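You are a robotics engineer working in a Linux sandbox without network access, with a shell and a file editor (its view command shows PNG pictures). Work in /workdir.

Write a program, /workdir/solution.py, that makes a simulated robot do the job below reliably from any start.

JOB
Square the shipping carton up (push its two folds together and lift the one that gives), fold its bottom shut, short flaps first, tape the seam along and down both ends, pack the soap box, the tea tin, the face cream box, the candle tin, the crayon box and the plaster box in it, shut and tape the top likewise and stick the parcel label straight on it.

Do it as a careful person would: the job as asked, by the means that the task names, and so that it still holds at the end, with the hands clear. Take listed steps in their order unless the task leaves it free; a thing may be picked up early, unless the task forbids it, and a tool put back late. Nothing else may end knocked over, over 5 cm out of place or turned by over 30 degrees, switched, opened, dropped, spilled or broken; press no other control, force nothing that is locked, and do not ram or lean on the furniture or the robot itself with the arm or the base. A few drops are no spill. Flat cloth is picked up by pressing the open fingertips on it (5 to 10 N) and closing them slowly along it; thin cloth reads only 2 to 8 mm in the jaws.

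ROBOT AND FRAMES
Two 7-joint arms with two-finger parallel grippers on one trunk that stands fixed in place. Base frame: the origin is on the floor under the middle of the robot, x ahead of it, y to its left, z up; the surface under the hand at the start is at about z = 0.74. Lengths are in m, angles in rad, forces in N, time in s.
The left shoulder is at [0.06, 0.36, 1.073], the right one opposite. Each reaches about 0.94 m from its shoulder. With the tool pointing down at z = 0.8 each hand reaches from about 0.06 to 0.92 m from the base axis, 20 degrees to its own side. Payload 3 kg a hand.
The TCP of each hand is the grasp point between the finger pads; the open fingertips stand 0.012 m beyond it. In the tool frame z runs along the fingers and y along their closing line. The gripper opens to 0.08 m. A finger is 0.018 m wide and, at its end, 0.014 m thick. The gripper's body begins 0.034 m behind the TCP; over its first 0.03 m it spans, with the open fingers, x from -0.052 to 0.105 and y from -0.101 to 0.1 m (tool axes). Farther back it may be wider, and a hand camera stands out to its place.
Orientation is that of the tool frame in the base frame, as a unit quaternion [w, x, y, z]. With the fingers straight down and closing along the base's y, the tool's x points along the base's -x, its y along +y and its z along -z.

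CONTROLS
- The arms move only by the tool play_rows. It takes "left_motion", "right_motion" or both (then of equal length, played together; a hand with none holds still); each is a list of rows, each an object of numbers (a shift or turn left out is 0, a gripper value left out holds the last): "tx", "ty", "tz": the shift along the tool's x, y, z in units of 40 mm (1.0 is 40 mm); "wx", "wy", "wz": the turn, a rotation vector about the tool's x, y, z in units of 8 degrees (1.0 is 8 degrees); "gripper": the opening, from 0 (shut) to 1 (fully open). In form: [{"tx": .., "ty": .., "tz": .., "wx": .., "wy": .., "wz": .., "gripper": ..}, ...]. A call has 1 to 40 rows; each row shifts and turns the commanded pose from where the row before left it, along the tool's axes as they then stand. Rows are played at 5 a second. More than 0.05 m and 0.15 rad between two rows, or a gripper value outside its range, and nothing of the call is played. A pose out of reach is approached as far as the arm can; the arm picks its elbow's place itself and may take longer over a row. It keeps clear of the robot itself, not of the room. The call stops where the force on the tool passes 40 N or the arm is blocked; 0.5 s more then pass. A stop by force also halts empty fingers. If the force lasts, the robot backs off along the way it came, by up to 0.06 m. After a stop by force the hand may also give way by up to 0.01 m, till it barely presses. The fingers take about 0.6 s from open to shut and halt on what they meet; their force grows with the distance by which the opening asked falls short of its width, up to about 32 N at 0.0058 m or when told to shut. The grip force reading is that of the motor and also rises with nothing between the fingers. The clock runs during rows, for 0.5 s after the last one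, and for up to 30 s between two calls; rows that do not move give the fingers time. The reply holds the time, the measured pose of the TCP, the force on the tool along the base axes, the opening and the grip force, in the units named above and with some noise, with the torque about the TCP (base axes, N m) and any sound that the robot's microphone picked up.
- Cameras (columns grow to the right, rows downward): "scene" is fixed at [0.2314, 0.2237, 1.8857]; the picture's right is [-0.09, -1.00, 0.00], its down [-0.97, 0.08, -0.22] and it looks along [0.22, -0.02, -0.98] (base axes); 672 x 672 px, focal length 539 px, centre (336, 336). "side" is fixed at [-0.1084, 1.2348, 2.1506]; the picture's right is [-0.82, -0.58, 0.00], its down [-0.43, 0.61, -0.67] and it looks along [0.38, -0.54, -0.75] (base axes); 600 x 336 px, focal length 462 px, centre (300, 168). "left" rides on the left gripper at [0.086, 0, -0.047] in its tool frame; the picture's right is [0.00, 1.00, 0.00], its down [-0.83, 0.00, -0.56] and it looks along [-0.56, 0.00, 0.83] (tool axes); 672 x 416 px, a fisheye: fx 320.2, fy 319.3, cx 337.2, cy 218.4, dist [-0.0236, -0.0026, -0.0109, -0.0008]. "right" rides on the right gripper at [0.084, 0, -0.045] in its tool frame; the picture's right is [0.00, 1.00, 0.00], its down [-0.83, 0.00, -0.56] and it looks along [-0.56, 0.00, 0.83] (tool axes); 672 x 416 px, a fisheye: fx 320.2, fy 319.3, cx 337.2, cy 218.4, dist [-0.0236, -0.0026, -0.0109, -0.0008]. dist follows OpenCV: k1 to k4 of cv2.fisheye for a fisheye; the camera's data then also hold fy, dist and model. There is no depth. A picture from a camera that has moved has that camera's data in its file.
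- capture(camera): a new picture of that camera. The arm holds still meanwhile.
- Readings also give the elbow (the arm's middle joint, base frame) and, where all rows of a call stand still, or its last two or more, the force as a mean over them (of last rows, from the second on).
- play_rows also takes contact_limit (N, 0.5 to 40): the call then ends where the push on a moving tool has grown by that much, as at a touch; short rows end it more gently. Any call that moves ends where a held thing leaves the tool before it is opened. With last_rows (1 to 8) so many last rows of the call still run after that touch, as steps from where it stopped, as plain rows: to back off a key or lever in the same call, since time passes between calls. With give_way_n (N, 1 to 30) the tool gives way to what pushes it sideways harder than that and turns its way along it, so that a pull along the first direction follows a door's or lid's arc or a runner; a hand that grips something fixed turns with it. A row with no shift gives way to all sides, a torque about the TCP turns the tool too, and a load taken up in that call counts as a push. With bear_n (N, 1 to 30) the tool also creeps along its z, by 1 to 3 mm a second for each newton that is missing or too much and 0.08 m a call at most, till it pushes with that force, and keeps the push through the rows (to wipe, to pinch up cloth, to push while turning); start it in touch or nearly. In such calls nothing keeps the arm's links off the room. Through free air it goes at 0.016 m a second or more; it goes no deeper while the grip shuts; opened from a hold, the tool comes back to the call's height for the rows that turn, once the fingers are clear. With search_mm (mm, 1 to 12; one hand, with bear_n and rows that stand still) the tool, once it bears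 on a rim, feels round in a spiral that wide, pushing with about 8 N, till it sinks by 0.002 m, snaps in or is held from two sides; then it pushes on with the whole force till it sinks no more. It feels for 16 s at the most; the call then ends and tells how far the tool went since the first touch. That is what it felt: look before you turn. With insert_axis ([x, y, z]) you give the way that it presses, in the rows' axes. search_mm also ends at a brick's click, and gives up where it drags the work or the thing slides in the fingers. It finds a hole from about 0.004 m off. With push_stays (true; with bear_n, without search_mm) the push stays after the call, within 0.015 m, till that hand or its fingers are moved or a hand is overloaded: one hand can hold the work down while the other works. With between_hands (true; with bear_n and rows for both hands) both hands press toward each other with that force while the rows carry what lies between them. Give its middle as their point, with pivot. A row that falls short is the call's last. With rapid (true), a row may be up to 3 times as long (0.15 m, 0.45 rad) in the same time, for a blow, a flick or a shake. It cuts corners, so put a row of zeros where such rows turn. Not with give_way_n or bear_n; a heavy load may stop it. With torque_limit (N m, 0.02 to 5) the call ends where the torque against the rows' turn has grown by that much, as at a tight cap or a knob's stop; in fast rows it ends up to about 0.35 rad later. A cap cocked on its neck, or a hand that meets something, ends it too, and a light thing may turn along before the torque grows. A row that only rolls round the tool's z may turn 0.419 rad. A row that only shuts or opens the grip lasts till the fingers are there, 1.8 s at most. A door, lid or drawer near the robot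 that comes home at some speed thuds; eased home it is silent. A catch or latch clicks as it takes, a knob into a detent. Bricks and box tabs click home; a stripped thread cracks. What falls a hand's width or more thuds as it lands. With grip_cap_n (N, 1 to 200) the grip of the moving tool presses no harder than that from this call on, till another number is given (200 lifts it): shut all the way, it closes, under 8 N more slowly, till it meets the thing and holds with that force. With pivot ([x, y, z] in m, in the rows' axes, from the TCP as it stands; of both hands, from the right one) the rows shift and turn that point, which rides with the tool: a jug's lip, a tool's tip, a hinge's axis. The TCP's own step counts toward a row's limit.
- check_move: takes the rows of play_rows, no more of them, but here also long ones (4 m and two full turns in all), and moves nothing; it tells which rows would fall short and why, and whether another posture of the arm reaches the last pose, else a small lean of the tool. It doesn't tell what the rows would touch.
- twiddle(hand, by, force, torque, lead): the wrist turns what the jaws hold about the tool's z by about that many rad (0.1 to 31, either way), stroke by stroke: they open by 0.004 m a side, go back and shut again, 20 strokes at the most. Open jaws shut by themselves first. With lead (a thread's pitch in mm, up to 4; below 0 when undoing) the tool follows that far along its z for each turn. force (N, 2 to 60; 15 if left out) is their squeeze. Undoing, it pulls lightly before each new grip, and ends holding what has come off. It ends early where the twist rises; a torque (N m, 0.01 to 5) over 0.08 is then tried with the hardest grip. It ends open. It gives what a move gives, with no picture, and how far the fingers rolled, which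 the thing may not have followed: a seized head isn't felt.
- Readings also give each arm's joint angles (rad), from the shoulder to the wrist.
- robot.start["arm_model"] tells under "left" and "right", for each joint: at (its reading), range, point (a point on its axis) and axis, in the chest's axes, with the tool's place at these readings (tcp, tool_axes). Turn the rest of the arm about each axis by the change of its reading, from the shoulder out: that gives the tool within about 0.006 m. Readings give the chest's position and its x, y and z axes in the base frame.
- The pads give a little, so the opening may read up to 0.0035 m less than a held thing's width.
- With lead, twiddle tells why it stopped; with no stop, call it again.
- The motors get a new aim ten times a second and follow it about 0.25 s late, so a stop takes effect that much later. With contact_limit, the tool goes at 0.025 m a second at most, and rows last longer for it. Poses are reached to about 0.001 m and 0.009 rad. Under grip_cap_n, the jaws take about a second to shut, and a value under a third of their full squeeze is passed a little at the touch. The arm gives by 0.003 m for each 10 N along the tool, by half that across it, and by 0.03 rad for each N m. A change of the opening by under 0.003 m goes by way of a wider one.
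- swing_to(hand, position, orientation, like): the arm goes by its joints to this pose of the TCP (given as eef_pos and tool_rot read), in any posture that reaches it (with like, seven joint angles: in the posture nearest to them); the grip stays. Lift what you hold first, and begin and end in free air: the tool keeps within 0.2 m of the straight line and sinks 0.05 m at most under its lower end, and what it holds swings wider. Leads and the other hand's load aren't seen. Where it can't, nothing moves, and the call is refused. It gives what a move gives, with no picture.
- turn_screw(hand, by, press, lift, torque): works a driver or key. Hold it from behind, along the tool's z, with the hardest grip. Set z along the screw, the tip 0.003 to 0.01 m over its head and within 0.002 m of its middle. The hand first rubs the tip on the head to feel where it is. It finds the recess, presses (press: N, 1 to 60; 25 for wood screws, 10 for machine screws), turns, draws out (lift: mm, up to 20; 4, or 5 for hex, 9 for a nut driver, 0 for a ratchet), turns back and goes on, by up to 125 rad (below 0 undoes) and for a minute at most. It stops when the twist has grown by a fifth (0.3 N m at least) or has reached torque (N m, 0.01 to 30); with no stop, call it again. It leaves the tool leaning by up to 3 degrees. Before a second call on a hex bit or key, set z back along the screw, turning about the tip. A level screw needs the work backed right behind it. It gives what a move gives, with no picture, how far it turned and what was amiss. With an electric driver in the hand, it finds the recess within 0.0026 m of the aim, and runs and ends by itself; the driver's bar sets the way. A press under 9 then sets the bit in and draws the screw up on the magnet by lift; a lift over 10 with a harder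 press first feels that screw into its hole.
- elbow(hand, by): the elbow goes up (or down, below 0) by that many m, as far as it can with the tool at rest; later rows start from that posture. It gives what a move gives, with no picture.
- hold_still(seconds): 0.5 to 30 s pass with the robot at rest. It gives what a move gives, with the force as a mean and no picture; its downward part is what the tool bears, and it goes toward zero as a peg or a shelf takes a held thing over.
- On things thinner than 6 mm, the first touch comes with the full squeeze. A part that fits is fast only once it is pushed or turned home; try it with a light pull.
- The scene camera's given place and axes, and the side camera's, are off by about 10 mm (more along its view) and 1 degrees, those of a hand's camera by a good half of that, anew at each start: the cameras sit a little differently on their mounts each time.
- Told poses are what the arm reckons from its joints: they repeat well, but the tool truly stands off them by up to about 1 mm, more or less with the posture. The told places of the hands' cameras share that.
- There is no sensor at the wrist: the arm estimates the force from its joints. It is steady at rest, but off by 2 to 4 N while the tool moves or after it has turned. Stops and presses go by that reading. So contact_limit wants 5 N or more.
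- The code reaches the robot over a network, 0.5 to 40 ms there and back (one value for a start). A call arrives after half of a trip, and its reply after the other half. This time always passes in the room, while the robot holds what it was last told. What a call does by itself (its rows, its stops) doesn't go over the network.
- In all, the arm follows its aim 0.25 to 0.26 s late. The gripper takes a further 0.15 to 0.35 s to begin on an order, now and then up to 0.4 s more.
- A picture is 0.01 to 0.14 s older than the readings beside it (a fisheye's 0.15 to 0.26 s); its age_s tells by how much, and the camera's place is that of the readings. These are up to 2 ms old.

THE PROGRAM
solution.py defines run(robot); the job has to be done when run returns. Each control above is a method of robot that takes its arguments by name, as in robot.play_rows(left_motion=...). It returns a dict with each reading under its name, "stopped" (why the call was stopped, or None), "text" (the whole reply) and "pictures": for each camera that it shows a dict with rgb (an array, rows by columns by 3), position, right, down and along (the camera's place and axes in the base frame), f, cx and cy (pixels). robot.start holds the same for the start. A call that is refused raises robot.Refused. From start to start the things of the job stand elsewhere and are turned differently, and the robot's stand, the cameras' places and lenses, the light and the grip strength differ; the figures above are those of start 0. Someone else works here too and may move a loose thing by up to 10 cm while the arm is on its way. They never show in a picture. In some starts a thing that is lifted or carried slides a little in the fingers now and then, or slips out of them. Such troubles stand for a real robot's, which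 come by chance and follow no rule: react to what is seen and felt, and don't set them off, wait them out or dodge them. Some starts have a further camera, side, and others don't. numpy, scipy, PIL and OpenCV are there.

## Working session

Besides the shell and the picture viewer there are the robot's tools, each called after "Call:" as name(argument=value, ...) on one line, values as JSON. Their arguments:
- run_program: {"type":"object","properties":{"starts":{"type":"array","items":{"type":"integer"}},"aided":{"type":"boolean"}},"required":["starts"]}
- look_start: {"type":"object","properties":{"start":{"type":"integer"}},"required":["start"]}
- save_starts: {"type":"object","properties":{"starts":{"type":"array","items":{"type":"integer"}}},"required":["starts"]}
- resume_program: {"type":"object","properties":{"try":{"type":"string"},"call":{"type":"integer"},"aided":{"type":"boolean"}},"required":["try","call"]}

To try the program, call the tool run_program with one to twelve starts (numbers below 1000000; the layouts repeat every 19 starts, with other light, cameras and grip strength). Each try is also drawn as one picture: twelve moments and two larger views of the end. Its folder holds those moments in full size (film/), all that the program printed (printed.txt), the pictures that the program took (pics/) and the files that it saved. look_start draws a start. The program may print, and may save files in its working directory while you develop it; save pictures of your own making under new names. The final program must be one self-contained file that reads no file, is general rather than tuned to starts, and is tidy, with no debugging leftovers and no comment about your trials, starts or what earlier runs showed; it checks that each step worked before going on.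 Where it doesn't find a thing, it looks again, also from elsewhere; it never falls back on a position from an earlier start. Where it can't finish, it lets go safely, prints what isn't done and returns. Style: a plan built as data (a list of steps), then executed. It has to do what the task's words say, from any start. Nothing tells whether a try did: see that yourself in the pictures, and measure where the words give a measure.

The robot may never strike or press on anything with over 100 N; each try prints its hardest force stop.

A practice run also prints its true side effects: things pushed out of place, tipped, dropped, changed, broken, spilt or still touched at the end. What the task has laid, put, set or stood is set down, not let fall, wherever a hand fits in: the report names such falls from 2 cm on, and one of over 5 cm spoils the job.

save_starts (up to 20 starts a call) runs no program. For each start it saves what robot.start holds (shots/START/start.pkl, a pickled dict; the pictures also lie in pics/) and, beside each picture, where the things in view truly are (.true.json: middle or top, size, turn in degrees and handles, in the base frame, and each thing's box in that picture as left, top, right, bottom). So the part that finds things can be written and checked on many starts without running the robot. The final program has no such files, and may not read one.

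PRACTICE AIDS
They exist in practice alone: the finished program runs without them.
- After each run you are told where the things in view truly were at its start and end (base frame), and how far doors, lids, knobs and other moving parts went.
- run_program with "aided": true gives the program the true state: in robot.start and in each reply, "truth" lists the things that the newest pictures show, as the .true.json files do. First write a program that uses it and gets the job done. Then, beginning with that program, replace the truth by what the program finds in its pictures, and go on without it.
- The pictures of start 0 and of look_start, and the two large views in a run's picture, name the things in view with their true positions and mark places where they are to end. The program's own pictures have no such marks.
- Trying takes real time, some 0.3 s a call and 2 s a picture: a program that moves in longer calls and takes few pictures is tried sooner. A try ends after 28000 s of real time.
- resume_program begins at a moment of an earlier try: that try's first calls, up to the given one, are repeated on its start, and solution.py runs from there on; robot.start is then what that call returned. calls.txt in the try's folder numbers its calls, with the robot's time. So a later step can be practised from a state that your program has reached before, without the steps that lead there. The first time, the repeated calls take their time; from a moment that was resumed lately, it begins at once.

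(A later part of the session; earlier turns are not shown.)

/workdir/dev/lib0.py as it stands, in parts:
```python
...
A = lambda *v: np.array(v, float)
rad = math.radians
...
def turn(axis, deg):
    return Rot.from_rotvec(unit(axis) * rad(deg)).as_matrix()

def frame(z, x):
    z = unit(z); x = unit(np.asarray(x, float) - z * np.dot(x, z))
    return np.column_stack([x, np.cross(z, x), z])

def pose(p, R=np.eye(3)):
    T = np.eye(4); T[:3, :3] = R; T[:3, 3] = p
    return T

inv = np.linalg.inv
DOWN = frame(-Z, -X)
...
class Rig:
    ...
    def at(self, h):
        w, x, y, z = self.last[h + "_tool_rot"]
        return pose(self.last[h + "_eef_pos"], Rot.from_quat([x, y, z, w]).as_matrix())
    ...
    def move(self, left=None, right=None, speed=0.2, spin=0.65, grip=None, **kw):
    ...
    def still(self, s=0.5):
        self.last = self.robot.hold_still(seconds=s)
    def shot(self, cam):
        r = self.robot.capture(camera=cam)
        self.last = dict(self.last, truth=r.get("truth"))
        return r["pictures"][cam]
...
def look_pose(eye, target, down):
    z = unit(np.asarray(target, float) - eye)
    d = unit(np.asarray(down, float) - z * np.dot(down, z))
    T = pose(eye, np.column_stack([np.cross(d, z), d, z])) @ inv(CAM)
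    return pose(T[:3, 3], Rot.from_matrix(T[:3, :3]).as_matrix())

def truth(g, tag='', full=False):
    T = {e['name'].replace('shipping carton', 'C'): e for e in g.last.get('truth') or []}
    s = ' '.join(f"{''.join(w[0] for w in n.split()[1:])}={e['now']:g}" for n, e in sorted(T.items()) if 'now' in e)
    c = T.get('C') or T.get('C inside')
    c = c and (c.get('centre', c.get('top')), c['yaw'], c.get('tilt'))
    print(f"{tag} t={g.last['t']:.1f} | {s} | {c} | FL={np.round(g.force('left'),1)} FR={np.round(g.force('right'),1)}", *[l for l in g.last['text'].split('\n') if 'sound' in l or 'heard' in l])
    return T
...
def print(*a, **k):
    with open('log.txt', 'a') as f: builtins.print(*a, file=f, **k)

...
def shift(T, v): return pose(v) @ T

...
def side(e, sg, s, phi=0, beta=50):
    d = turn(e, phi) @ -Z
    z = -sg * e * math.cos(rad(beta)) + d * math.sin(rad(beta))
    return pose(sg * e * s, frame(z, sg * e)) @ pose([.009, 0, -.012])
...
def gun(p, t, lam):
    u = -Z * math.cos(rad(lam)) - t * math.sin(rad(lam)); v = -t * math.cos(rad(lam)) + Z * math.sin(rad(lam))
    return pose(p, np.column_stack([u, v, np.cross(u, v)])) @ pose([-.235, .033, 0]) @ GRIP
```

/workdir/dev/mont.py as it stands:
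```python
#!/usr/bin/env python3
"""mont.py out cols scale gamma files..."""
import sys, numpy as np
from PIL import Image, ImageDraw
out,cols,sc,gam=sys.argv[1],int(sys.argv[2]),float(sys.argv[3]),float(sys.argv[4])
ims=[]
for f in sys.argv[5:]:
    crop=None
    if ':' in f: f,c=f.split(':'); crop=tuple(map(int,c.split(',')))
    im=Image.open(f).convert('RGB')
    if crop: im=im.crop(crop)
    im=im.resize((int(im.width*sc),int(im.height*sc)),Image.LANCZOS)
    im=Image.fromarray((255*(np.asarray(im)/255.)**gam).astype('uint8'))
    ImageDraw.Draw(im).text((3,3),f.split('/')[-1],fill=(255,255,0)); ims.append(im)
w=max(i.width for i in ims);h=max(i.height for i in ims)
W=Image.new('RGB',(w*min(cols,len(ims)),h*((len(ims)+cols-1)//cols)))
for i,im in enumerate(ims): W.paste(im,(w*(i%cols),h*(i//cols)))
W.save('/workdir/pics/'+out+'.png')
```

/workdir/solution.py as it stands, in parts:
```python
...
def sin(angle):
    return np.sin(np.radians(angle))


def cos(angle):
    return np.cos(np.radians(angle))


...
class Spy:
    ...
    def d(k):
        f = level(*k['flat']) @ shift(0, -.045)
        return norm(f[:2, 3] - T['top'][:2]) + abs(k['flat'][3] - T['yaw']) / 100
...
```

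```bash
cd /workdir && cat > dev/e16.py <<'E'
GRIP = pose([.045, 0, -.016], turn(Y, -3) @ DOWN)
def main(robot):
    g = Rig(robot); truth(g, 'start')
    g.aim['left'] = pose([.522, .12, .935], DOWN)
    g.aim['right'] = pose([.771, .136, 1.067], frame(Y, Z))
    c = A(.582, .106, .929); t = turn(Z, 173) @ X; r = np.cross(Z, t)
    def P(s, h, lam=0): return gun(c + t * s + Z * h, t, lam)
    def B(s, h, lam): return P(s, h, lam) @ inv(GRIP) @ pose([.235 - .2255, -.033 + .006, 0]) @ GRIP
    def rep(tag):
        truth(g, tag)
        print('    roller', np.round(((g.at('right') @ inv(GRIP) @ A(.235, -.033, 0, 1))[:3] - c) @ np.column_stack([t, r, Z]), 4))
        return 'snap' in g.last['text']
    g.move(right=P(-.15, -.06, -35)); rep('near')
    g.move(right=P(-.130, -.06, -35), speed=.04); rep('wall')
    g.move(right=[P(-.130, 0, -35), P(-.127, .006, -35), P(-.122, .009, -33), P(-.10, .008, -30), P(-.02, .008, -28)], speed=.06); rep('top')
    g.move(left=shift(g.aim['left'], Z * .06), speed=.06); rep('left up')
    H = shift(side(r, -1, .065, 0, 45), c) @ pose([-.018, 0, 0])
    g.move(left=[shift(H, Z * .04), shift(H, Z * -.004)], grip={'left': .08}); rep('hold')
    g.move(right=P(.118, .008, -15), speed=.1); rep('end'); g.shot('side')
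    phi = 30; d = A(math.cos(rad(phi)), -math.sin(rad(phi))); n = A(-d[1], d[0]); K = A(.1235, 0)
    g.move(right=P(*(K + d * .08 + n * .012), phi - 35), speed=.06); rep('air'); g.shot('side'); g.shot('left')
    for lam, push in ((phi - 52, 0), (phi - 60, .004), (phi - 70, .008), (phi - 70, .02), (phi - 80, .03)):
        g.move(right=B(*(K + d * .052 - n * push), lam), speed=.05, spin=.3)
        if rep(f'cut {lam} {push}'): break
    g.shot('side'); g.shot('left')
    g.move(right=shift(g.aim['right'], Z * .05 + t * .03)); rep('away'); g.still(1); g.shot('side')
    g.move(left=shift(H, Z * .08))
    g.move(left=look_pose(c + A(-.2, .2, .08), c + A(-.13, 0, -.03), Z)); g.still(.5); rep('look'); g.shot('left')
E
cat dev/lib0.py dev/e16.py > solution.py
```

```text
(no output)
```

Call:
resume_program(try="019_start13", call=101, aided=true)

```text
start 13: the program ran to its end; ended at 192 s after 24 calls; force stops 0; side effects: tape gun is still touched; picture: runs/030_start13/film.png
truly, at the start (base frame, m): shipping carton middle [0.583, 0.21, 0.742], turned -90.0 degrees; soap box middle [0.805, 0.63, 0.758], turned -57.0 degrees; shipping carton inside top [0.538, 0.21, 0.828], turned -90.0 degrees; tea tin middle [0.855, 0.544, 0.765], turned -40.0 degrees; face cream box middle [0.905, 0.457, 0.765], turned -64.0 degrees; candle tin middle [0.731, 0.587, 0.761], turned -95.0 degrees; crayon box middle [0.781, 0.5, 0.754], turned -62.0 degrees; plaster box middle [0.831, 0.414, 0.757], turned -56.0 degrees; parcel label middle [0.632, -0.33, 0.815], turned -90.0 degrees; shipping carton back top flap middle [0.677, 0.04, 0.752], turned to 0.0 degrees (shut 90.0, open 0.0); shipping carton back wall middle [0.583, 0.04, 0.752],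 turned to 178.0 degrees (shut 90.0, open 0.0); shipping carton left bottom flap middle [0.493, 0.245, 0.749], turned to 0.0 degrees (shut 90.0, open 0.0); blue tape gun middle [0.598, -0.175, 0.769], turned 0.0 degrees; shipping carton left wall middle [0.583, 0.245, 0.749], turned to 2.0 degrees (shut 90.0, open 0.0); shipping carton back bottom flap middle [0.489, 0.04, 0.752], turned to 0.0 degrees (shut 90.0, open 0.0); shipping carton front bottom flap middle [0.489, 0.21, 0.742], turned to 0.0 degrees (shut 90.0, open 0.0)
truly, at the end (base frame, m): shipping carton middle [0.512, 0.355, 0.876], turned 132.0 degrees; soap box middle [0.805, 0.63, 0.758], turned -57.0 degrees; shipping carton inside top [0.448, 0.297, 0.921], turned 132.0 degrees; tea tin middle [0.855, 0.544, 0.765], turned -40.0 degrees; face cream box middle [0.905, 0.457, 0.765], turned -64.0 degrees; candle tin middle [0.731, 0.587, 0.761], turned -95.0 degrees; crayon box middle [0.781, 0.5, 0.754], turned -62.0 degrees; plaster box middle [0.831, 0.414, 0.757], turned -56.0 degrees; parcel label middle [0.632, -0.33, 0.815], turned -90.0 degrees; shipping carton back bottom flap middle [0.401, 0.264, 0.958], turned to 44.1 degrees (shut 90.0, open 0.0); blue tape gun middle [0.476, 0.123, 0.908], turned 177.0 degrees; shipping carton left bottom flap middle [0.499, 0.242, 0.924], turned to 88.9 degrees (shut 90.0, open 0.0); shipping carton left wall middle [0.527, 0.209, 0.876], turned to 87.8 degrees (shut 90.0, open 0.0); shipping carton back wall middle [0.379, 0.244, 0.876], turned to 92.2 degrees (shut 90.0, open 0.0); shipping carton front bottom flap middle [0.487, 0.332, 0.953], turned to 53.2 degrees (shut 90.0, open 0.0); shipping carton right bottom flap middle [0.392, 0.357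, 0.924], turned to 88.7 degrees (shut 90.0, open 0.0)
truly, parts that move: shipping carton back top flap turns from 90 (shut) to 0 (open) degrees: 0 at the start, 0 to 0 on the way, 0 at the end; shipping carton back wall turns from 90 (shut) to 0 (open) degrees: 178 at the start, 88.1 to 178 on the way, 92.2 at the end; shipping carton left bottom flap turns from 90 (shut) to 0 (open) degrees: 0 at the start, 0 to 90 on the way, 88.9 at the end; shipping carton left wall turns from 90 (shut) to 0 (open) degrees: 2 at the start, 2 to 89.9 on the way, 87.8 at the end; shipping carton back bottom flap turns from 90 (shut) to 0 (open) degrees: 0 at the start, 0 to 90.3 on the way, 44.1 at the end; shipping carton front bottom flap turns from 90 (shut) to 0 (open) degrees: 0 at the start, 0 to 90.3 on the way, 53.2 at the end; shipping carton right bottom flap turns from 90 (shut) to 0 (open) degrees: 90 at the start, 87.5 to 90 on the way, 88.7 at the end; shipping carton right wall turns from 90 (shut) to 0 (open) degrees: 91.9 at the start, 91.9 to 91.9 on the way, 91.9 at the end
```

```bash
cd /workdir && cat runs/030_start13/log.txt | cut -c1-250; ls runs/030_start13/pics/*.png; python3 dev/mont.py a 3 1 0.8 $(ls runs/030_start13/pics/1*.png)
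```

```text
start t=162.1 | bbf=90.3 bw=88.1 fbf=90.3 lbf=90 rbf=90 rw=91.9 | ([0.59, 0.192, 0.876], 173.0, 90) | FL=[-0.2 -1.2 15.1] FR=[-0.2  2.9 -8.1]
near t=163.2 | bbf=90.3 bw=88.1 fbf=90.3 lbf=90 rbf=90 rw=91.9 | ([0.59, 0.192, 0.876], 173.0, 90) | FL=[-0.5 -0.6 14.7] FR=[-0.3  1.9 -8.9]
    roller [-0.1501 -0.0168 -0.0633]
wall t=164.3 | bbf=90.3 bw=88.1 fbf=90.3 lbf=90 rbf=90 rw=91.9 | ([0.59, 0.192, 0.876], 173.0, 90) | FL=[-1.8 -0.5 13.3] FR=[ 5.5  2.1 -8.6]
    roller [-0.1338 -0.0169 -0.0699]
top t=168.6 | bbf=90.3 bw=88.1 fbf=90.3 lbf=90 rbf=90 rw=91.9 | ([0.587, 0.194, 0.876], 173.0, 90) | FL=[-7.6  3.  15.1] FR=[16.8  0.1 -2.5] heard: rip, rip, rip
    roller [-0.0286 -0.0043 -0.0341]
left up t=170.2 | bbf=52.8 bw=90.1 fbf=52.8 lbf=87.5 lw=89.9 rbf=87.5 | ([0.435, 0.214, 0.876], 179.0, 90) | FL=[-2.2 -0.2 -0.6] FR=[ 0.1  3.4 -8.7]
    roller [-0.0043 -0.009  -0.0338]
hold t=174.1 | bbf=52.8 bw=90.3 fbf=88 lbf=89.6 ltf=0 lw=89.7 | ([0.452, 0.271, 0.876], 178.0, 90) | FL=[ 0.5 -2.2  1.2] FR=[-0.6  4.  -8.6]
    roller [-0.0045 -0.0088 -0.0336]
end t=176.4 | bbf=46.4 bw=92.3 fbf=73.3 lbf=89.3 ltf=0 lw=87.7 | ([0.51, 0.353, 0.876], 133.0, 90) | FL=[ 2.1 -1.4 -0.4] FR=[ 0.6  1.9 -9. ] heard: snap
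    roller [ 0.1301 -0.0029 -0.0705]
air t=179.0 | bbf=46 bw=92.3 fbf=73.2 lbf=89.3 ltf=0 lw=87.7 | ([0.512, 0.354, 0.876], 132.0, 90) | FL=[ 0.3 -0.5 -1.6] FR=[ 0.9  4.5 -8.3]
    roller [ 0.1968 -0.0023 -0.1292]
cut -22 0 t=180.8 | bbf=45 bw=92.1 fbf=73.1 lbf=89.3 ltf=0 lw=87.9 | ([0.511, 0.355, 0.876], 133.0, 90) | FL=[-0.6 -0.5 -0.8] FR=[-1.6  2.  -8.3]
    roller [ 0.1939 -0.0014 -0.1253]
cut -30 0.004 t=181.9 | bbf=45 bw=92.3 fbf=73 lbf=89.3 ltf=0 lw=87.7 | ([0.511, 0.356, 0.876], 133.0, 90) | FL=[ 0.3 -0.7  2.1] FR=[-2.1  1.2 -9. ]
    roller [ 0.1917 -0.0025 -0.1233]
cut -40 0.008 t=183.2 | bbf=45 bw=92.3 fbf=73.1 lbf=89.3 ltf=0 lw=87.7 | ([0.511, 0.356, 0.876], 133.0, 90) | FL=[ 0.8 -1.1 -0.5] FR=[-0.6  2.1 -8.3]
    roller [ 0.1892 -0.0023 -0.1217]
cut -40 0.02 t=184.1 | bbf=45 bw=92.3 fbf=73.1 lbf=89.3 ltf=0 lw=87.7 | ([0.511, 0.356, 0.876], 133.0, 90) | FL=[ 0.5 -1.6 -0.3] FR=[-0.4  1.4 -7.5]
    roller [ 0.1819 -0.0027 -0.1288]
cut -50 0.03 t=185.7 | bbf=45 bw=92.3 fbf=73.2 lbf=89.3 ltf=0 lw=87.7 | ([0.512, 0.356, 0.876], 133.0, 90) | FL=[-0.9 -2.1  0.4] FR=[-0.6  2.5 -9.1]
    roller [ 0.1732 -0.0044 -0.1314]
away t=186.6 | bbf=45 bw=92.3 fbf=73.2 lbf=89.3 ltf=0 lw=87.7 | ([0.512, 0.356, 0.876], 132.0, 90) | FL=[-0.2 -2.3 -0.2] FR=[-0.1  2.5 -8.9]
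    roller [ 0.217  -0.0005 -0.0914]
look t=191.9 | bbf=44.1 bw=92.2 fbf=53.2 lbf=88.9 lw=87.8 rbf=88.7 | ([0.512, 0.355, 0.876], 132.0, 90) | FL=[ 0.  -1.3 -1.9] FR=[-0.4  2.1 -9.4]
    roller [ 0.2164 -0.0005 -0.0906]
runs/030_start13/pics/140_side.png
runs/030_start13/pics/143_side.png
runs/030_start13/pics/144_left.png
runs/030_start13/pics/150_side.png
runs/030_start13/pics/151_left.png
runs/030_start13/pics/154_side.png
runs/030_start13/pics/159_left.png
```

View /workdir/pics/a.png

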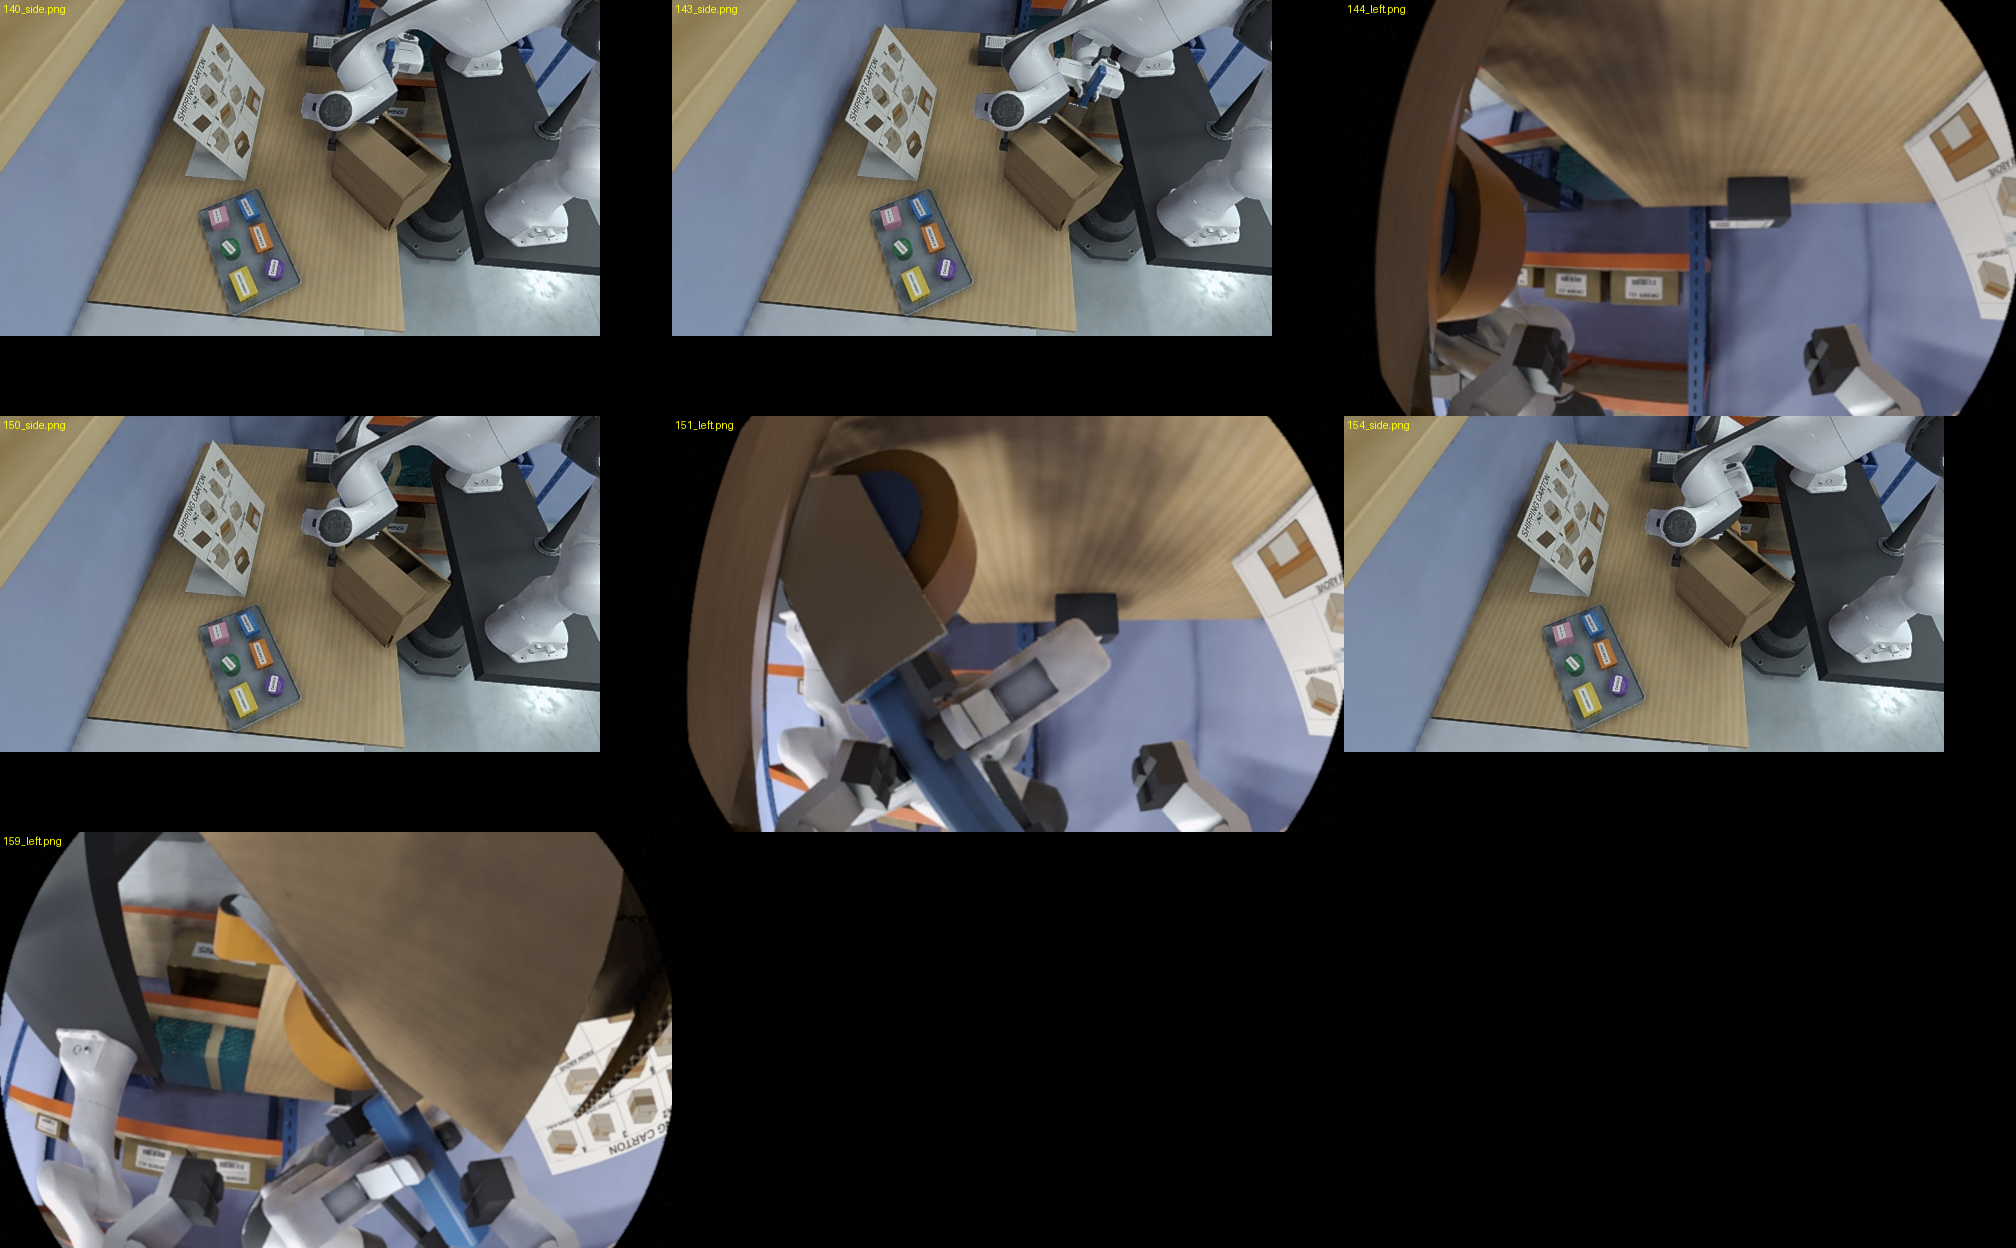

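```bash
cd /workdir && python3 - <<'E'
s=open('dev/e16.py').read()
a=s.index("    g.move(right=P(-.15, -.06, -35))"); b=s.index("    H = shift(")
s=s[:a]+"    g.aim['right'] = P(-.02, .008, -25); g.aim['left'] = g.at('left')\n"+s[b:]
open('dev/e16.py','w').write(s)
E
cat dev/lib0.py dev/e16.py > solution.py; tail -9 runs/020_start13/calls.txt
```

```text
111 170.9 s play_rows
112 172.6 s play_rows
113 173.7 s play_rows
114 174.8 s play_rows
115 174.9 s capture
116 174.9 s capture
117 176.4 s play_rows
118 179.2 s play_rows
119 179.2 s capture
```

Call:
resume_program(try="020_start13", call=117, aided=true)

```text
start 13: the program ran to its end; ended at 190 s after 10 calls; force stops 1, the hardest at 49 N; side effects: parcel front bottom is still touched; tape gun is still touched; picture: runs/031_start13/film.png
truly, at the start (base frame, m): shipping carton middle [0.583, 0.21, 0.742], turned -90.0 degrees; soap box middle [0.805, 0.63, 0.758], turned -57.0 degrees; shipping carton inside top [0.538, 0.21, 0.828], turned -90.0 degrees; tea tin middle [0.855, 0.544, 0.765], turned -40.0 degrees; face cream box middle [0.905, 0.457, 0.765], turned -64.0 degrees; candle tin middle [0.731, 0.587, 0.761], turned -95.0 degrees; crayon box middle [0.781, 0.5, 0.754], turned -62.0 degrees; plaster box middle [0.831, 0.414, 0.757], turned -56.0 degrees; parcel label middle [0.632, -0.33, 0.815], turned -90.0 degrees; shipping carton back top flap middle [0.677, 0.04, 0.752], turned to 0.0 degrees (shut 90.0, open 0.0); shipping carton back wall middle [0.583, 0.04, 0.752], turned to 178.0 degrees (shut 90.0, open 0.0); shipping carton left bottom flap middle [0.493, 0.245, 0.749], turned to 0.0 degrees (shut 90.0, open 0.0); blue tape gun middle [0.598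, -0.175, 0.769], turned 0.0 degrees; shipping carton left wall middle [0.583, 0.245, 0.749], turned to 2.0 degrees (shut 90.0, open 0.0); shipping carton back bottom flap middle [0.489, 0.04, 0.752], turned to 0.0 degrees (shut 90.0, open 0.0); shipping carton front bottom flap middle [0.489, 0.21, 0.742], turned to 0.0 degrees (shut 90.0, open 0.0)
truly, at the end (base frame, m): shipping carton middle [0.59, 0.193, 0.876], turned 173.0 degrees; soap box middle [0.805, 0.63, 0.758], turned -57.0 degrees; tea tin middle [0.855, 0.544, 0.765], turned -40.0 degrees; face cream box middle [0.905, 0.457, 0.765], turned -64.0 degrees; candle tin middle [0.731, 0.587, 0.761], turned -95.0 degrees; crayon box middle [0.781, 0.5, 0.754], turned -62.0 degrees; plaster box middle [0.831, 0.414, 0.757], turned -56.0 degrees; parcel label middle [0.632, -0.33, 0.815], turned -90.0 degrees; shipping carton front bottom flap middle [0.585, 0.151, 0.927], turned to 90.3 degrees (shut 90.0, open 0.0); blue tape gun middle [0.52, 0.117, 1.016], turned 175.0 degrees; shipping carton left bottom flap middle [0.66, 0.096, 0.923], turned to 90.0 degrees (shut 90.0, open 0.0); shipping carton right bottom flap middle [0.504, 0.118, 0.923], turned to 90.0 degrees (shut 90.0, open 0.0); shipping carton back bottom flap middle [0.58, 0.063, 0.927], turned to 90.3 degrees (shut 90.0, open 0.0); shipping carton left wall middle [0.703, 0.092, 0.876], turned to 91.9 degrees (shut 90.0, open 0.0); shipping carton right wall middle [0.461, 0.122, 0.876], turned to 91.9 degrees (shut 90.0, open 0.0); shipping carton front top flap middle [0.59, 0.192, 0.783], turned to 2.0 degrees (shut 90.0, open 0.0)
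truly, parts that move: shipping carton back top flap turns from 90 (shut) to 0 (open) degrees: 0 at the start, 0 to 0 on the way, 0 at the end; shipping carton back wall turns from 90 (shut) to 0 (open) degrees: 178 at the start, 88.1 to 178 on the way, 88.1 at the end; shipping carton left bottom flap turns from 90 (shut) to 0 (open) degrees: 0 at the start, 0 to 90 on the way, 90 at the end; shipping carton left wall turns from 90 (shut) to 0 (open) degrees: 2 at the start, 2 to 91.9 on the way, 91.9 at the end; shipping carton back bottom flap turns from 90 (shut) to 0 (open) degrees: 0 at the start, 0 to 90.3 on the way, 90.3 at the end; shipping carton front bottom flap turns from 90 (shut) to 0 (open) degrees: 0 at the start, 0 to 90.3 on the way, 90.3 at the end; shipping carton right bottom flap turns from 90 (shut) to 0 (open) degrees: 90 at the start, 90 to 90 on the way, 90 at the end; shipping carton right wall turns from 90 (shut) to 0 (open) degrees: 91.9 at the start, 91.9 to 91.9 on the way, 91.9 at the end
```

```bash
cd /workdir && cat runs/031_start13/log.txt | cut -c1-250;  python3 dev/mont.py a 3 1 0.8 $(ls runs/031_start13/pics/1*.png | tail -6)
```

```text
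start t=176.4 | bbf=90.3 bw=88.1 fbf=90.3 lbf=90 rbf=90 rw=91.9 | ([0.59, 0.193, 0.876], 173.0, 90) | FL=[ 0.6 -0.3  0.4] FR=[ 0.4  2.6 -4.2]
hold t=180.4 | bbf=90.2 fbf=90.3 lbf=90 lw=91.9 rbf=90 rw=91.9 | ([0.59, 0.192, 0.876], 173.0, 90) | FL=[-1.7 -3.1  5.9] FR=[ 0.7  2.7 -5. ]
    roller [-0.0203 -0.0005  0.0107]
end t=182.7 | bbf=90.2 fbf=90.3 lbf=90 lw=91.9 rbf=90 rw=91.9 | ([0.59, 0.193, 0.876], 173.0, 90) | FL=[-0.1 -3.   4.8] FR=[ 1.2  3.5 -1.5] heard: rip, rip
    roller [ 0.1184 -0.0004  0.0105]
air t=185.2 | bbf=90.2 fbf=90.3 lbf=90 lw=91.9 rbf=90 rw=91.9 | ([0.59, 0.193, 0.876], 173.0, 90) | FL=[-1.2 -2.1  5.9] FR=[ 0.8  3.3 -8.3] heard: snap
    roller [ 0.1973 -0.0013 -0.0285]
cut -22 0 t=187.0 | bbf=90.2 bw=88.1 fbf=90.3 ftf=1.8 lbf=90 ltf=0 lw=91.9 | ([0.59, 0.193, 0.876], 173.0, 90) | FL=[-1.2 -1.9  5.5] FR=[-2.7  1.9  1.1]
    roller [ 0.1965 -0.0024 -0.0183]
cut -30 0.004 t=188.2 | bbf=90.2 bw=88.1 fbf=90.3 ftf=1.8 lbf=90 ltf=0 lw=91.9 | ([0.59, 0.193, 0.876], 173.0, 90) | FL=[ 0.2 -0.9  5.5] FR=[-2.6  3.2 22.4]
    roller [ 0.194  -0.0054 -0.0064]
STOP stopped in row 4 (right hand): the force on the tool passed its limit at 49 N (the readings are from after the stop); the commanded pose is now the measured one
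 t=189.5 l p=[0.5924 0.1722 0.9432] err=4.0mm/0.3 F=[-0.3 -1.8  0.7] op=0.0798 q=[ 0.42  0.28 -0.29  2.13  1.05  1.06 -2.25]
 t=189.5 r p=[0.5395 0.1304 1.0652] err=0.0mm/0.0 F=[ 0.6  2.7 -1.8] op=0.0221 q=[0.48 0.3  0.15 2.06 2.1  1.06 1.3 ]
 t=189.5 | bbf=90.3 bw=88.1 fbf=90.3 ftf=2 lbf=90 ltf=0 lw=91.9 | ([0.59, 0.193, 0.876], 173.0, 90) | FL=[-0.3 -1.8  0.7] FR=[ 0.6  2.7 -1.8]
```

View /workdir/pics/a.png

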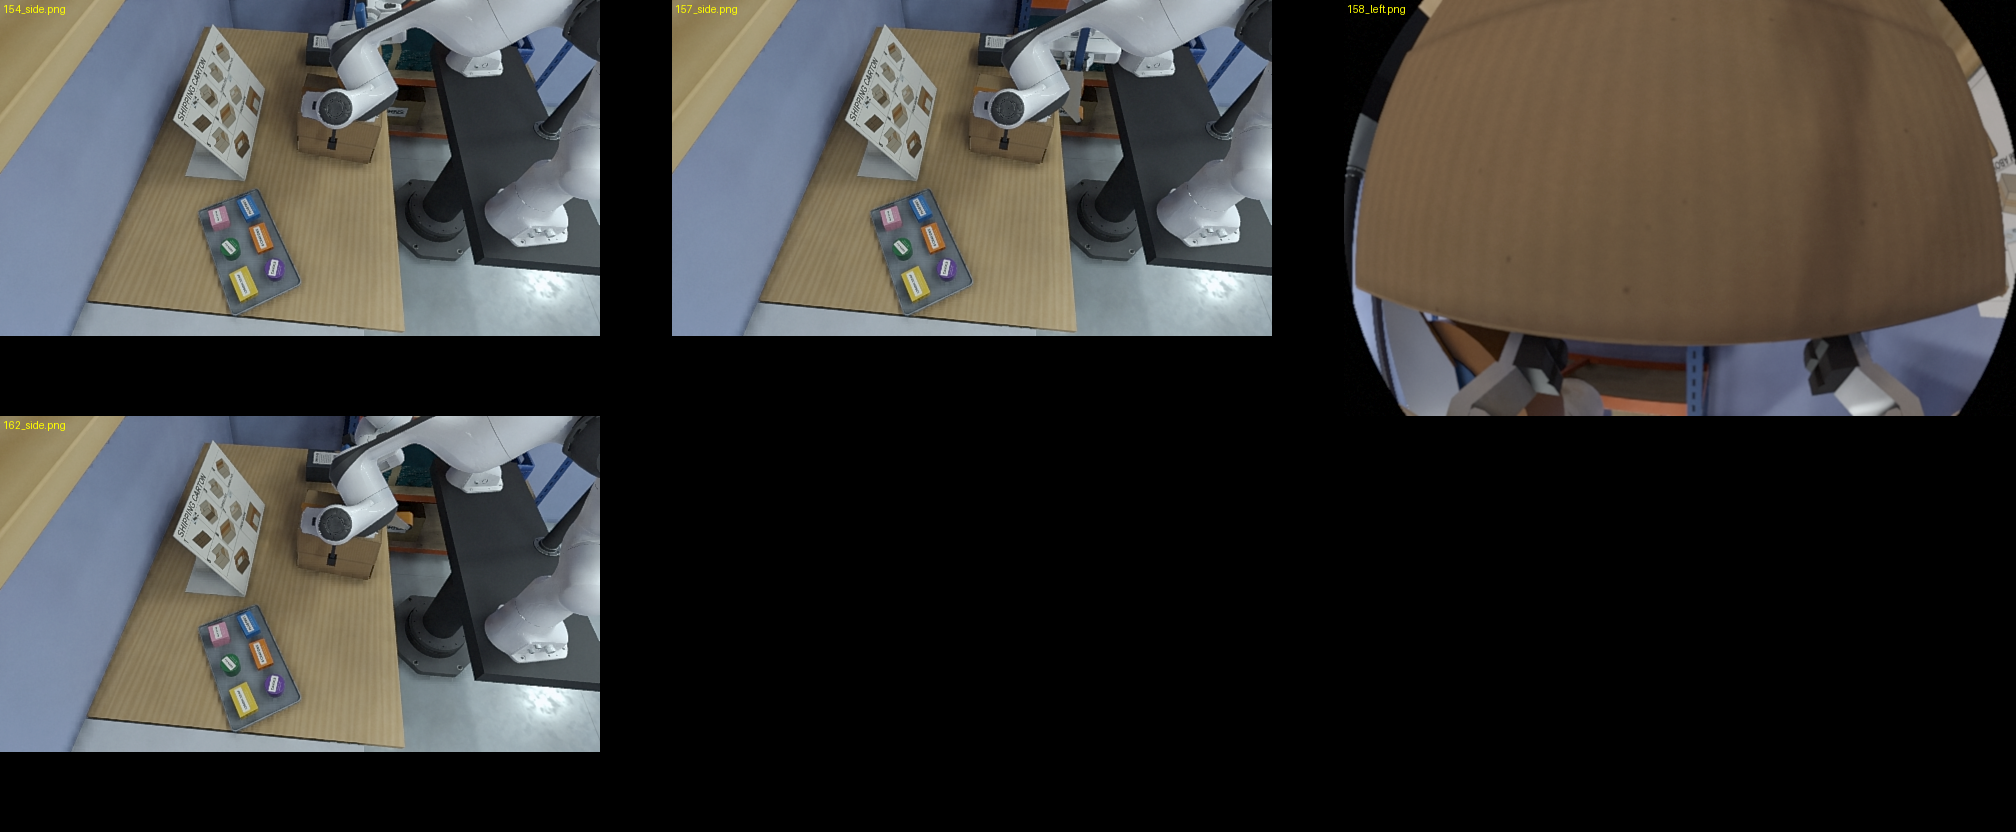

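```bash
cd /workdir && python3 - <<'E'
s=open('dev/e16.py').read()
a=s.index("    g.move(right=P(.118"); 
s=s[:a]+'''    g.move(right=P(.118, .008, 0), speed=.1); rep('end')
    g.move(right=P(.1235 + .075, .012, 8), speed=.06); rep('air')
    K = A(.1235, 0)
    for phi in (20, 35, 44, 48, 52, 56, 60, 64):
        d = A(math.cos(rad(phi)), -math.sin(rad(phi))); n = A(-d[1], d[0])
        g.move(right=P(*(K + d * (.075 + phi * .00005) + n * .012), 8), speed=.06)
        if rep(f'arc {phi}'): break
    g.move(left=shift(H, Z * .08))
    g.move(left=look_pose(c + A(-.2, .22, .05), c + A(-.13, 0, -.03), Z)); g.still(.5); rep('look'); g.shot('left')
    g.move(right=shift(g.aim['right'], Z * .02 + t * .03)); rep('away'); g.still(.5); g.shot('left')
    g.move(right=shift(g.aim['right'], Z * .1 + t * .02)); rep('away'); g.still(2); g.shot('left')
'''
open('dev/e16.py','w').write(s)
E
cat dev/lib0.py dev/e16.py > solution.py
```

```text
(no output)
```

Call:
resume_program(try="020_start13", call=117)

```text
start 13: the program ran to its end; ended at 202 s after 21 calls; force stops 0; side effects: tape gun is still touched; picture: runs/032_start13/film.png
truly, at the start (base frame, m): shipping carton middle [0.583, 0.21, 0.742], turned -90.0 degrees; soap box middle [0.805, 0.63, 0.758], turned -57.0 degrees; shipping carton inside top [0.538, 0.21, 0.828], turned -90.0 degrees; tea tin middle [0.855, 0.544, 0.765], turned -40.0 degrees; face cream box middle [0.905, 0.457, 0.765], turned -64.0 degrees; candle tin middle [0.731, 0.587, 0.761], turned -95.0 degrees; crayon box middle [0.781, 0.5, 0.754], turned -62.0 degrees; plaster box middle [0.831, 0.414, 0.757], turned -56.0 degrees; parcel label middle [0.632, -0.33, 0.815], turned -90.0 degrees; shipping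 carton back top flap middle [0.677, 0.04, 0.752], turned to 0.0 degrees (shut 90.0, open 0.0); shipping carton back wall middle [0.583, 0.04, 0.752], turned to 178.0 degrees (shut 90.0, open 0.0); shipping carton left bottom flap middle [0.493, 0.245, 0.749], turned to 0.0 degrees (shut 90.0, open 0.0); blue tape gun middle [0.598, -0.175, 0.769], turned 0.0 degrees; shipping carton left wall middle [0.583, 0.245, 0.749], turned to 2.0 degrees (shut 90.0, open 0.0); shipping carton back bottom flap middle [0.489, 0.04, 0.752], turned to 0.0 degrees (shut 90.0, open 0.0); shipping carton front bottom flap middle [0.489, 0.21, 0.742], turned to 0.0 degrees (shut 90.0, open 0.0)
truly, at the end (base frame, m): shipping carton middle [0.617, 0.188, 0.876], turned 172.0 degrees; soap box middle [0.805, 0.63, 0.758], turned -57.0 degrees; shipping carton inside top [0.605, 0.102, 0.921], turned 172.0 degrees; tea tin middle [0.855, 0.544, 0.765], turned -40.0 degrees; face cream box middle [0.905, 0.457, 0.765], turned -64.0 degrees; candle tin middle [0.731, 0.587, 0.761], turned -95.0 degrees; crayon box middle [0.781, 0.5, 0.754], turned -62.0 degrees; plaster box middle [0.831, 0.414, 0.757], turned -56.0 degrees; parcel label middle [0.632, -0.33, 0.815], turned -90.0 degrees; blue tape gun middle [0.396, 0.129, 1.133], turned -10.0 degrees; shipping carton right wall middle [0.487, 0.119, 0.876], turned to 91.9 degrees (shut 90.0, open 0.0); shipping carton right bottom flap middle [0.53, 0.114, 0.923], turned to 90.0 degrees (shut 90.0, open 0.0); shipping carton front bottom flap middle [0.611, 0.145, 0.927], turned to 90.3 degrees (shut 90.0, open 0.0); shipping carton right top flap middle [0.487, 0.119, 0.787], turned to -0.0 degrees (shut 90.0, open 0.0); shipping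 carton back bottom flap middle [0.605, 0.058, 0.927], turned to 90.2 degrees (shut 90.0, open 0.0); shipping carton front top flap middle [0.617, 0.187, 0.783], turned to 1.4 degrees (shut 90.0, open 0.0)
truly, parts that move: shipping carton back top flap turns from 90 (shut) to 0 (open) degrees: 0 at the start, 0 to 0 on the way, 0 at the end; shipping carton back wall turns from 90 (shut) to 0 (open) degrees: 178 at the start, 88.1 to 178 on the way, 88.1 at the end; shipping carton left bottom flap turns from 90 (shut) to 0 (open) degrees: 0 at the start, 0 to 90 on the way, 90 at the end; shipping carton left wall turns from 90 (shut) to 0 (open) degrees: 2 at the start, 2 to 91.9 on the way, 91.9 at the end; shipping carton back bottom flap turns from 90 (shut) to 0 (open) degrees: 0 at the start, 0 to 90.3 on the way, 90.2 at the end; shipping carton front bottom flap turns from 90 (shut) to 0 (open) degrees: 0 at the start, 0 to 90.3 on the way, 90.3 at the end; shipping carton right bottom flap turns from 90 (shut) to 0 (open) degrees: 90 at the start, 90 to 90 on the way, 90 at the end; shipping carton right wall turns from 90 (shut) to 0 (open) degrees: 91.9 at the start, 91.9 to 91.9 on the way, 91.9 at the end
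```

```bash
cd /workdir && cat runs/032_start13/log.txt | cut -c1-250;  python3 dev/mont.py a 3 1 0.8 $(ls runs/032_start13/pics/1*.png | tail -3)
```

```text
start t=176.4 |  | None | FL=[ 0.6 -0.3  0.4] FR=[ 0.4  2.6 -4.2]
hold t=180.4 |  | None | FL=[-1.6 -3.3  6.2] FR=[ 0.9  2.7 -4.6]
    roller [-0.0204 -0.0005  0.0107]
end t=183.1 |  | None | FL=[-2.6 -1.4  6.5] FR=[ 0.1  2.6 -0.4] heard: rip, rip
    roller [ 0.1182 -0.0004  0.0101]
air t=185.4 |  | None | FL=[-2.8 -2.1  5.8] FR=[ 1.   4.  -7.6]
    roller [ 0.1964 -0.0004  0.0133]
arc 20 t=186.6 |  | None | FL=[-3.7 -2.5  6.6] FR=[-0.5  4.9 -7.1]
    roller [ 0.1967 -0.0007 -0.0136]
arc 35 t=187.6 |  | None | FL=[-2.7 -2.2  5.9] FR=[-0.2  5.  -7.5]
    roller [ 0.1907  0.     -0.0328]
arc 44 t=189.3 |  | None | FL=[-1.8 -1.3  6.5] FR=[-0.2  4.5 -7. ]
    roller [ 0.1852 -0.0002 -0.0434]
arc 48 t=190.0 |  | None | FL=[-2.4 -1.3  7.6] FR=[-0.6  4.2 -7.4]
    roller [ 0.1827 -0.0008 -0.0483]
arc 52 t=190.8 |  | None | FL=[-2.4 -1.6  7.4] FR=[-1.4  4.1 -7.5]
    roller [ 0.1789 -0.0001 -0.0529]
arc 56 t=191.5 |  | None | FL=[-2.2 -1.5  7. ] FR=[-4.8  4.2 -3.1]
    roller [ 0.1766 -0.0016 -0.0545]
arc 60 t=192.2 |  | None | FL=[ 0.  -1.7  5.9] FR=[-9.8  4.5  6.3]
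    roller [ 0.1762 -0.0039 -0.0542]
arc 64 t=192.9 |  | None | FL=[ 0.5 -1.9  5.1] FR=[-12.9   4.1  13.3]
    roller [ 0.1741 -0.006  -0.0538]
look t=196.6 |  | None | FL=[ 1.6 -2.  -1.9] FR=[ 0.   4.  -7.9]
    roller [ 0.166  -0.0009 -0.0638]
away t=197.4 |  | None | FL=[ 1.1 -2.  -0.6] FR=[ 0.9  3.9 -8.2] heard: snap
    roller [ 0.1962 -0.001  -0.0442]
away t=199.6 |  | None | FL=[ 0.5 -1.9 -1.1] FR=[-0.9  3.8 -9. ]
    roller [ 0.2165 -0.0007  0.0554]
```

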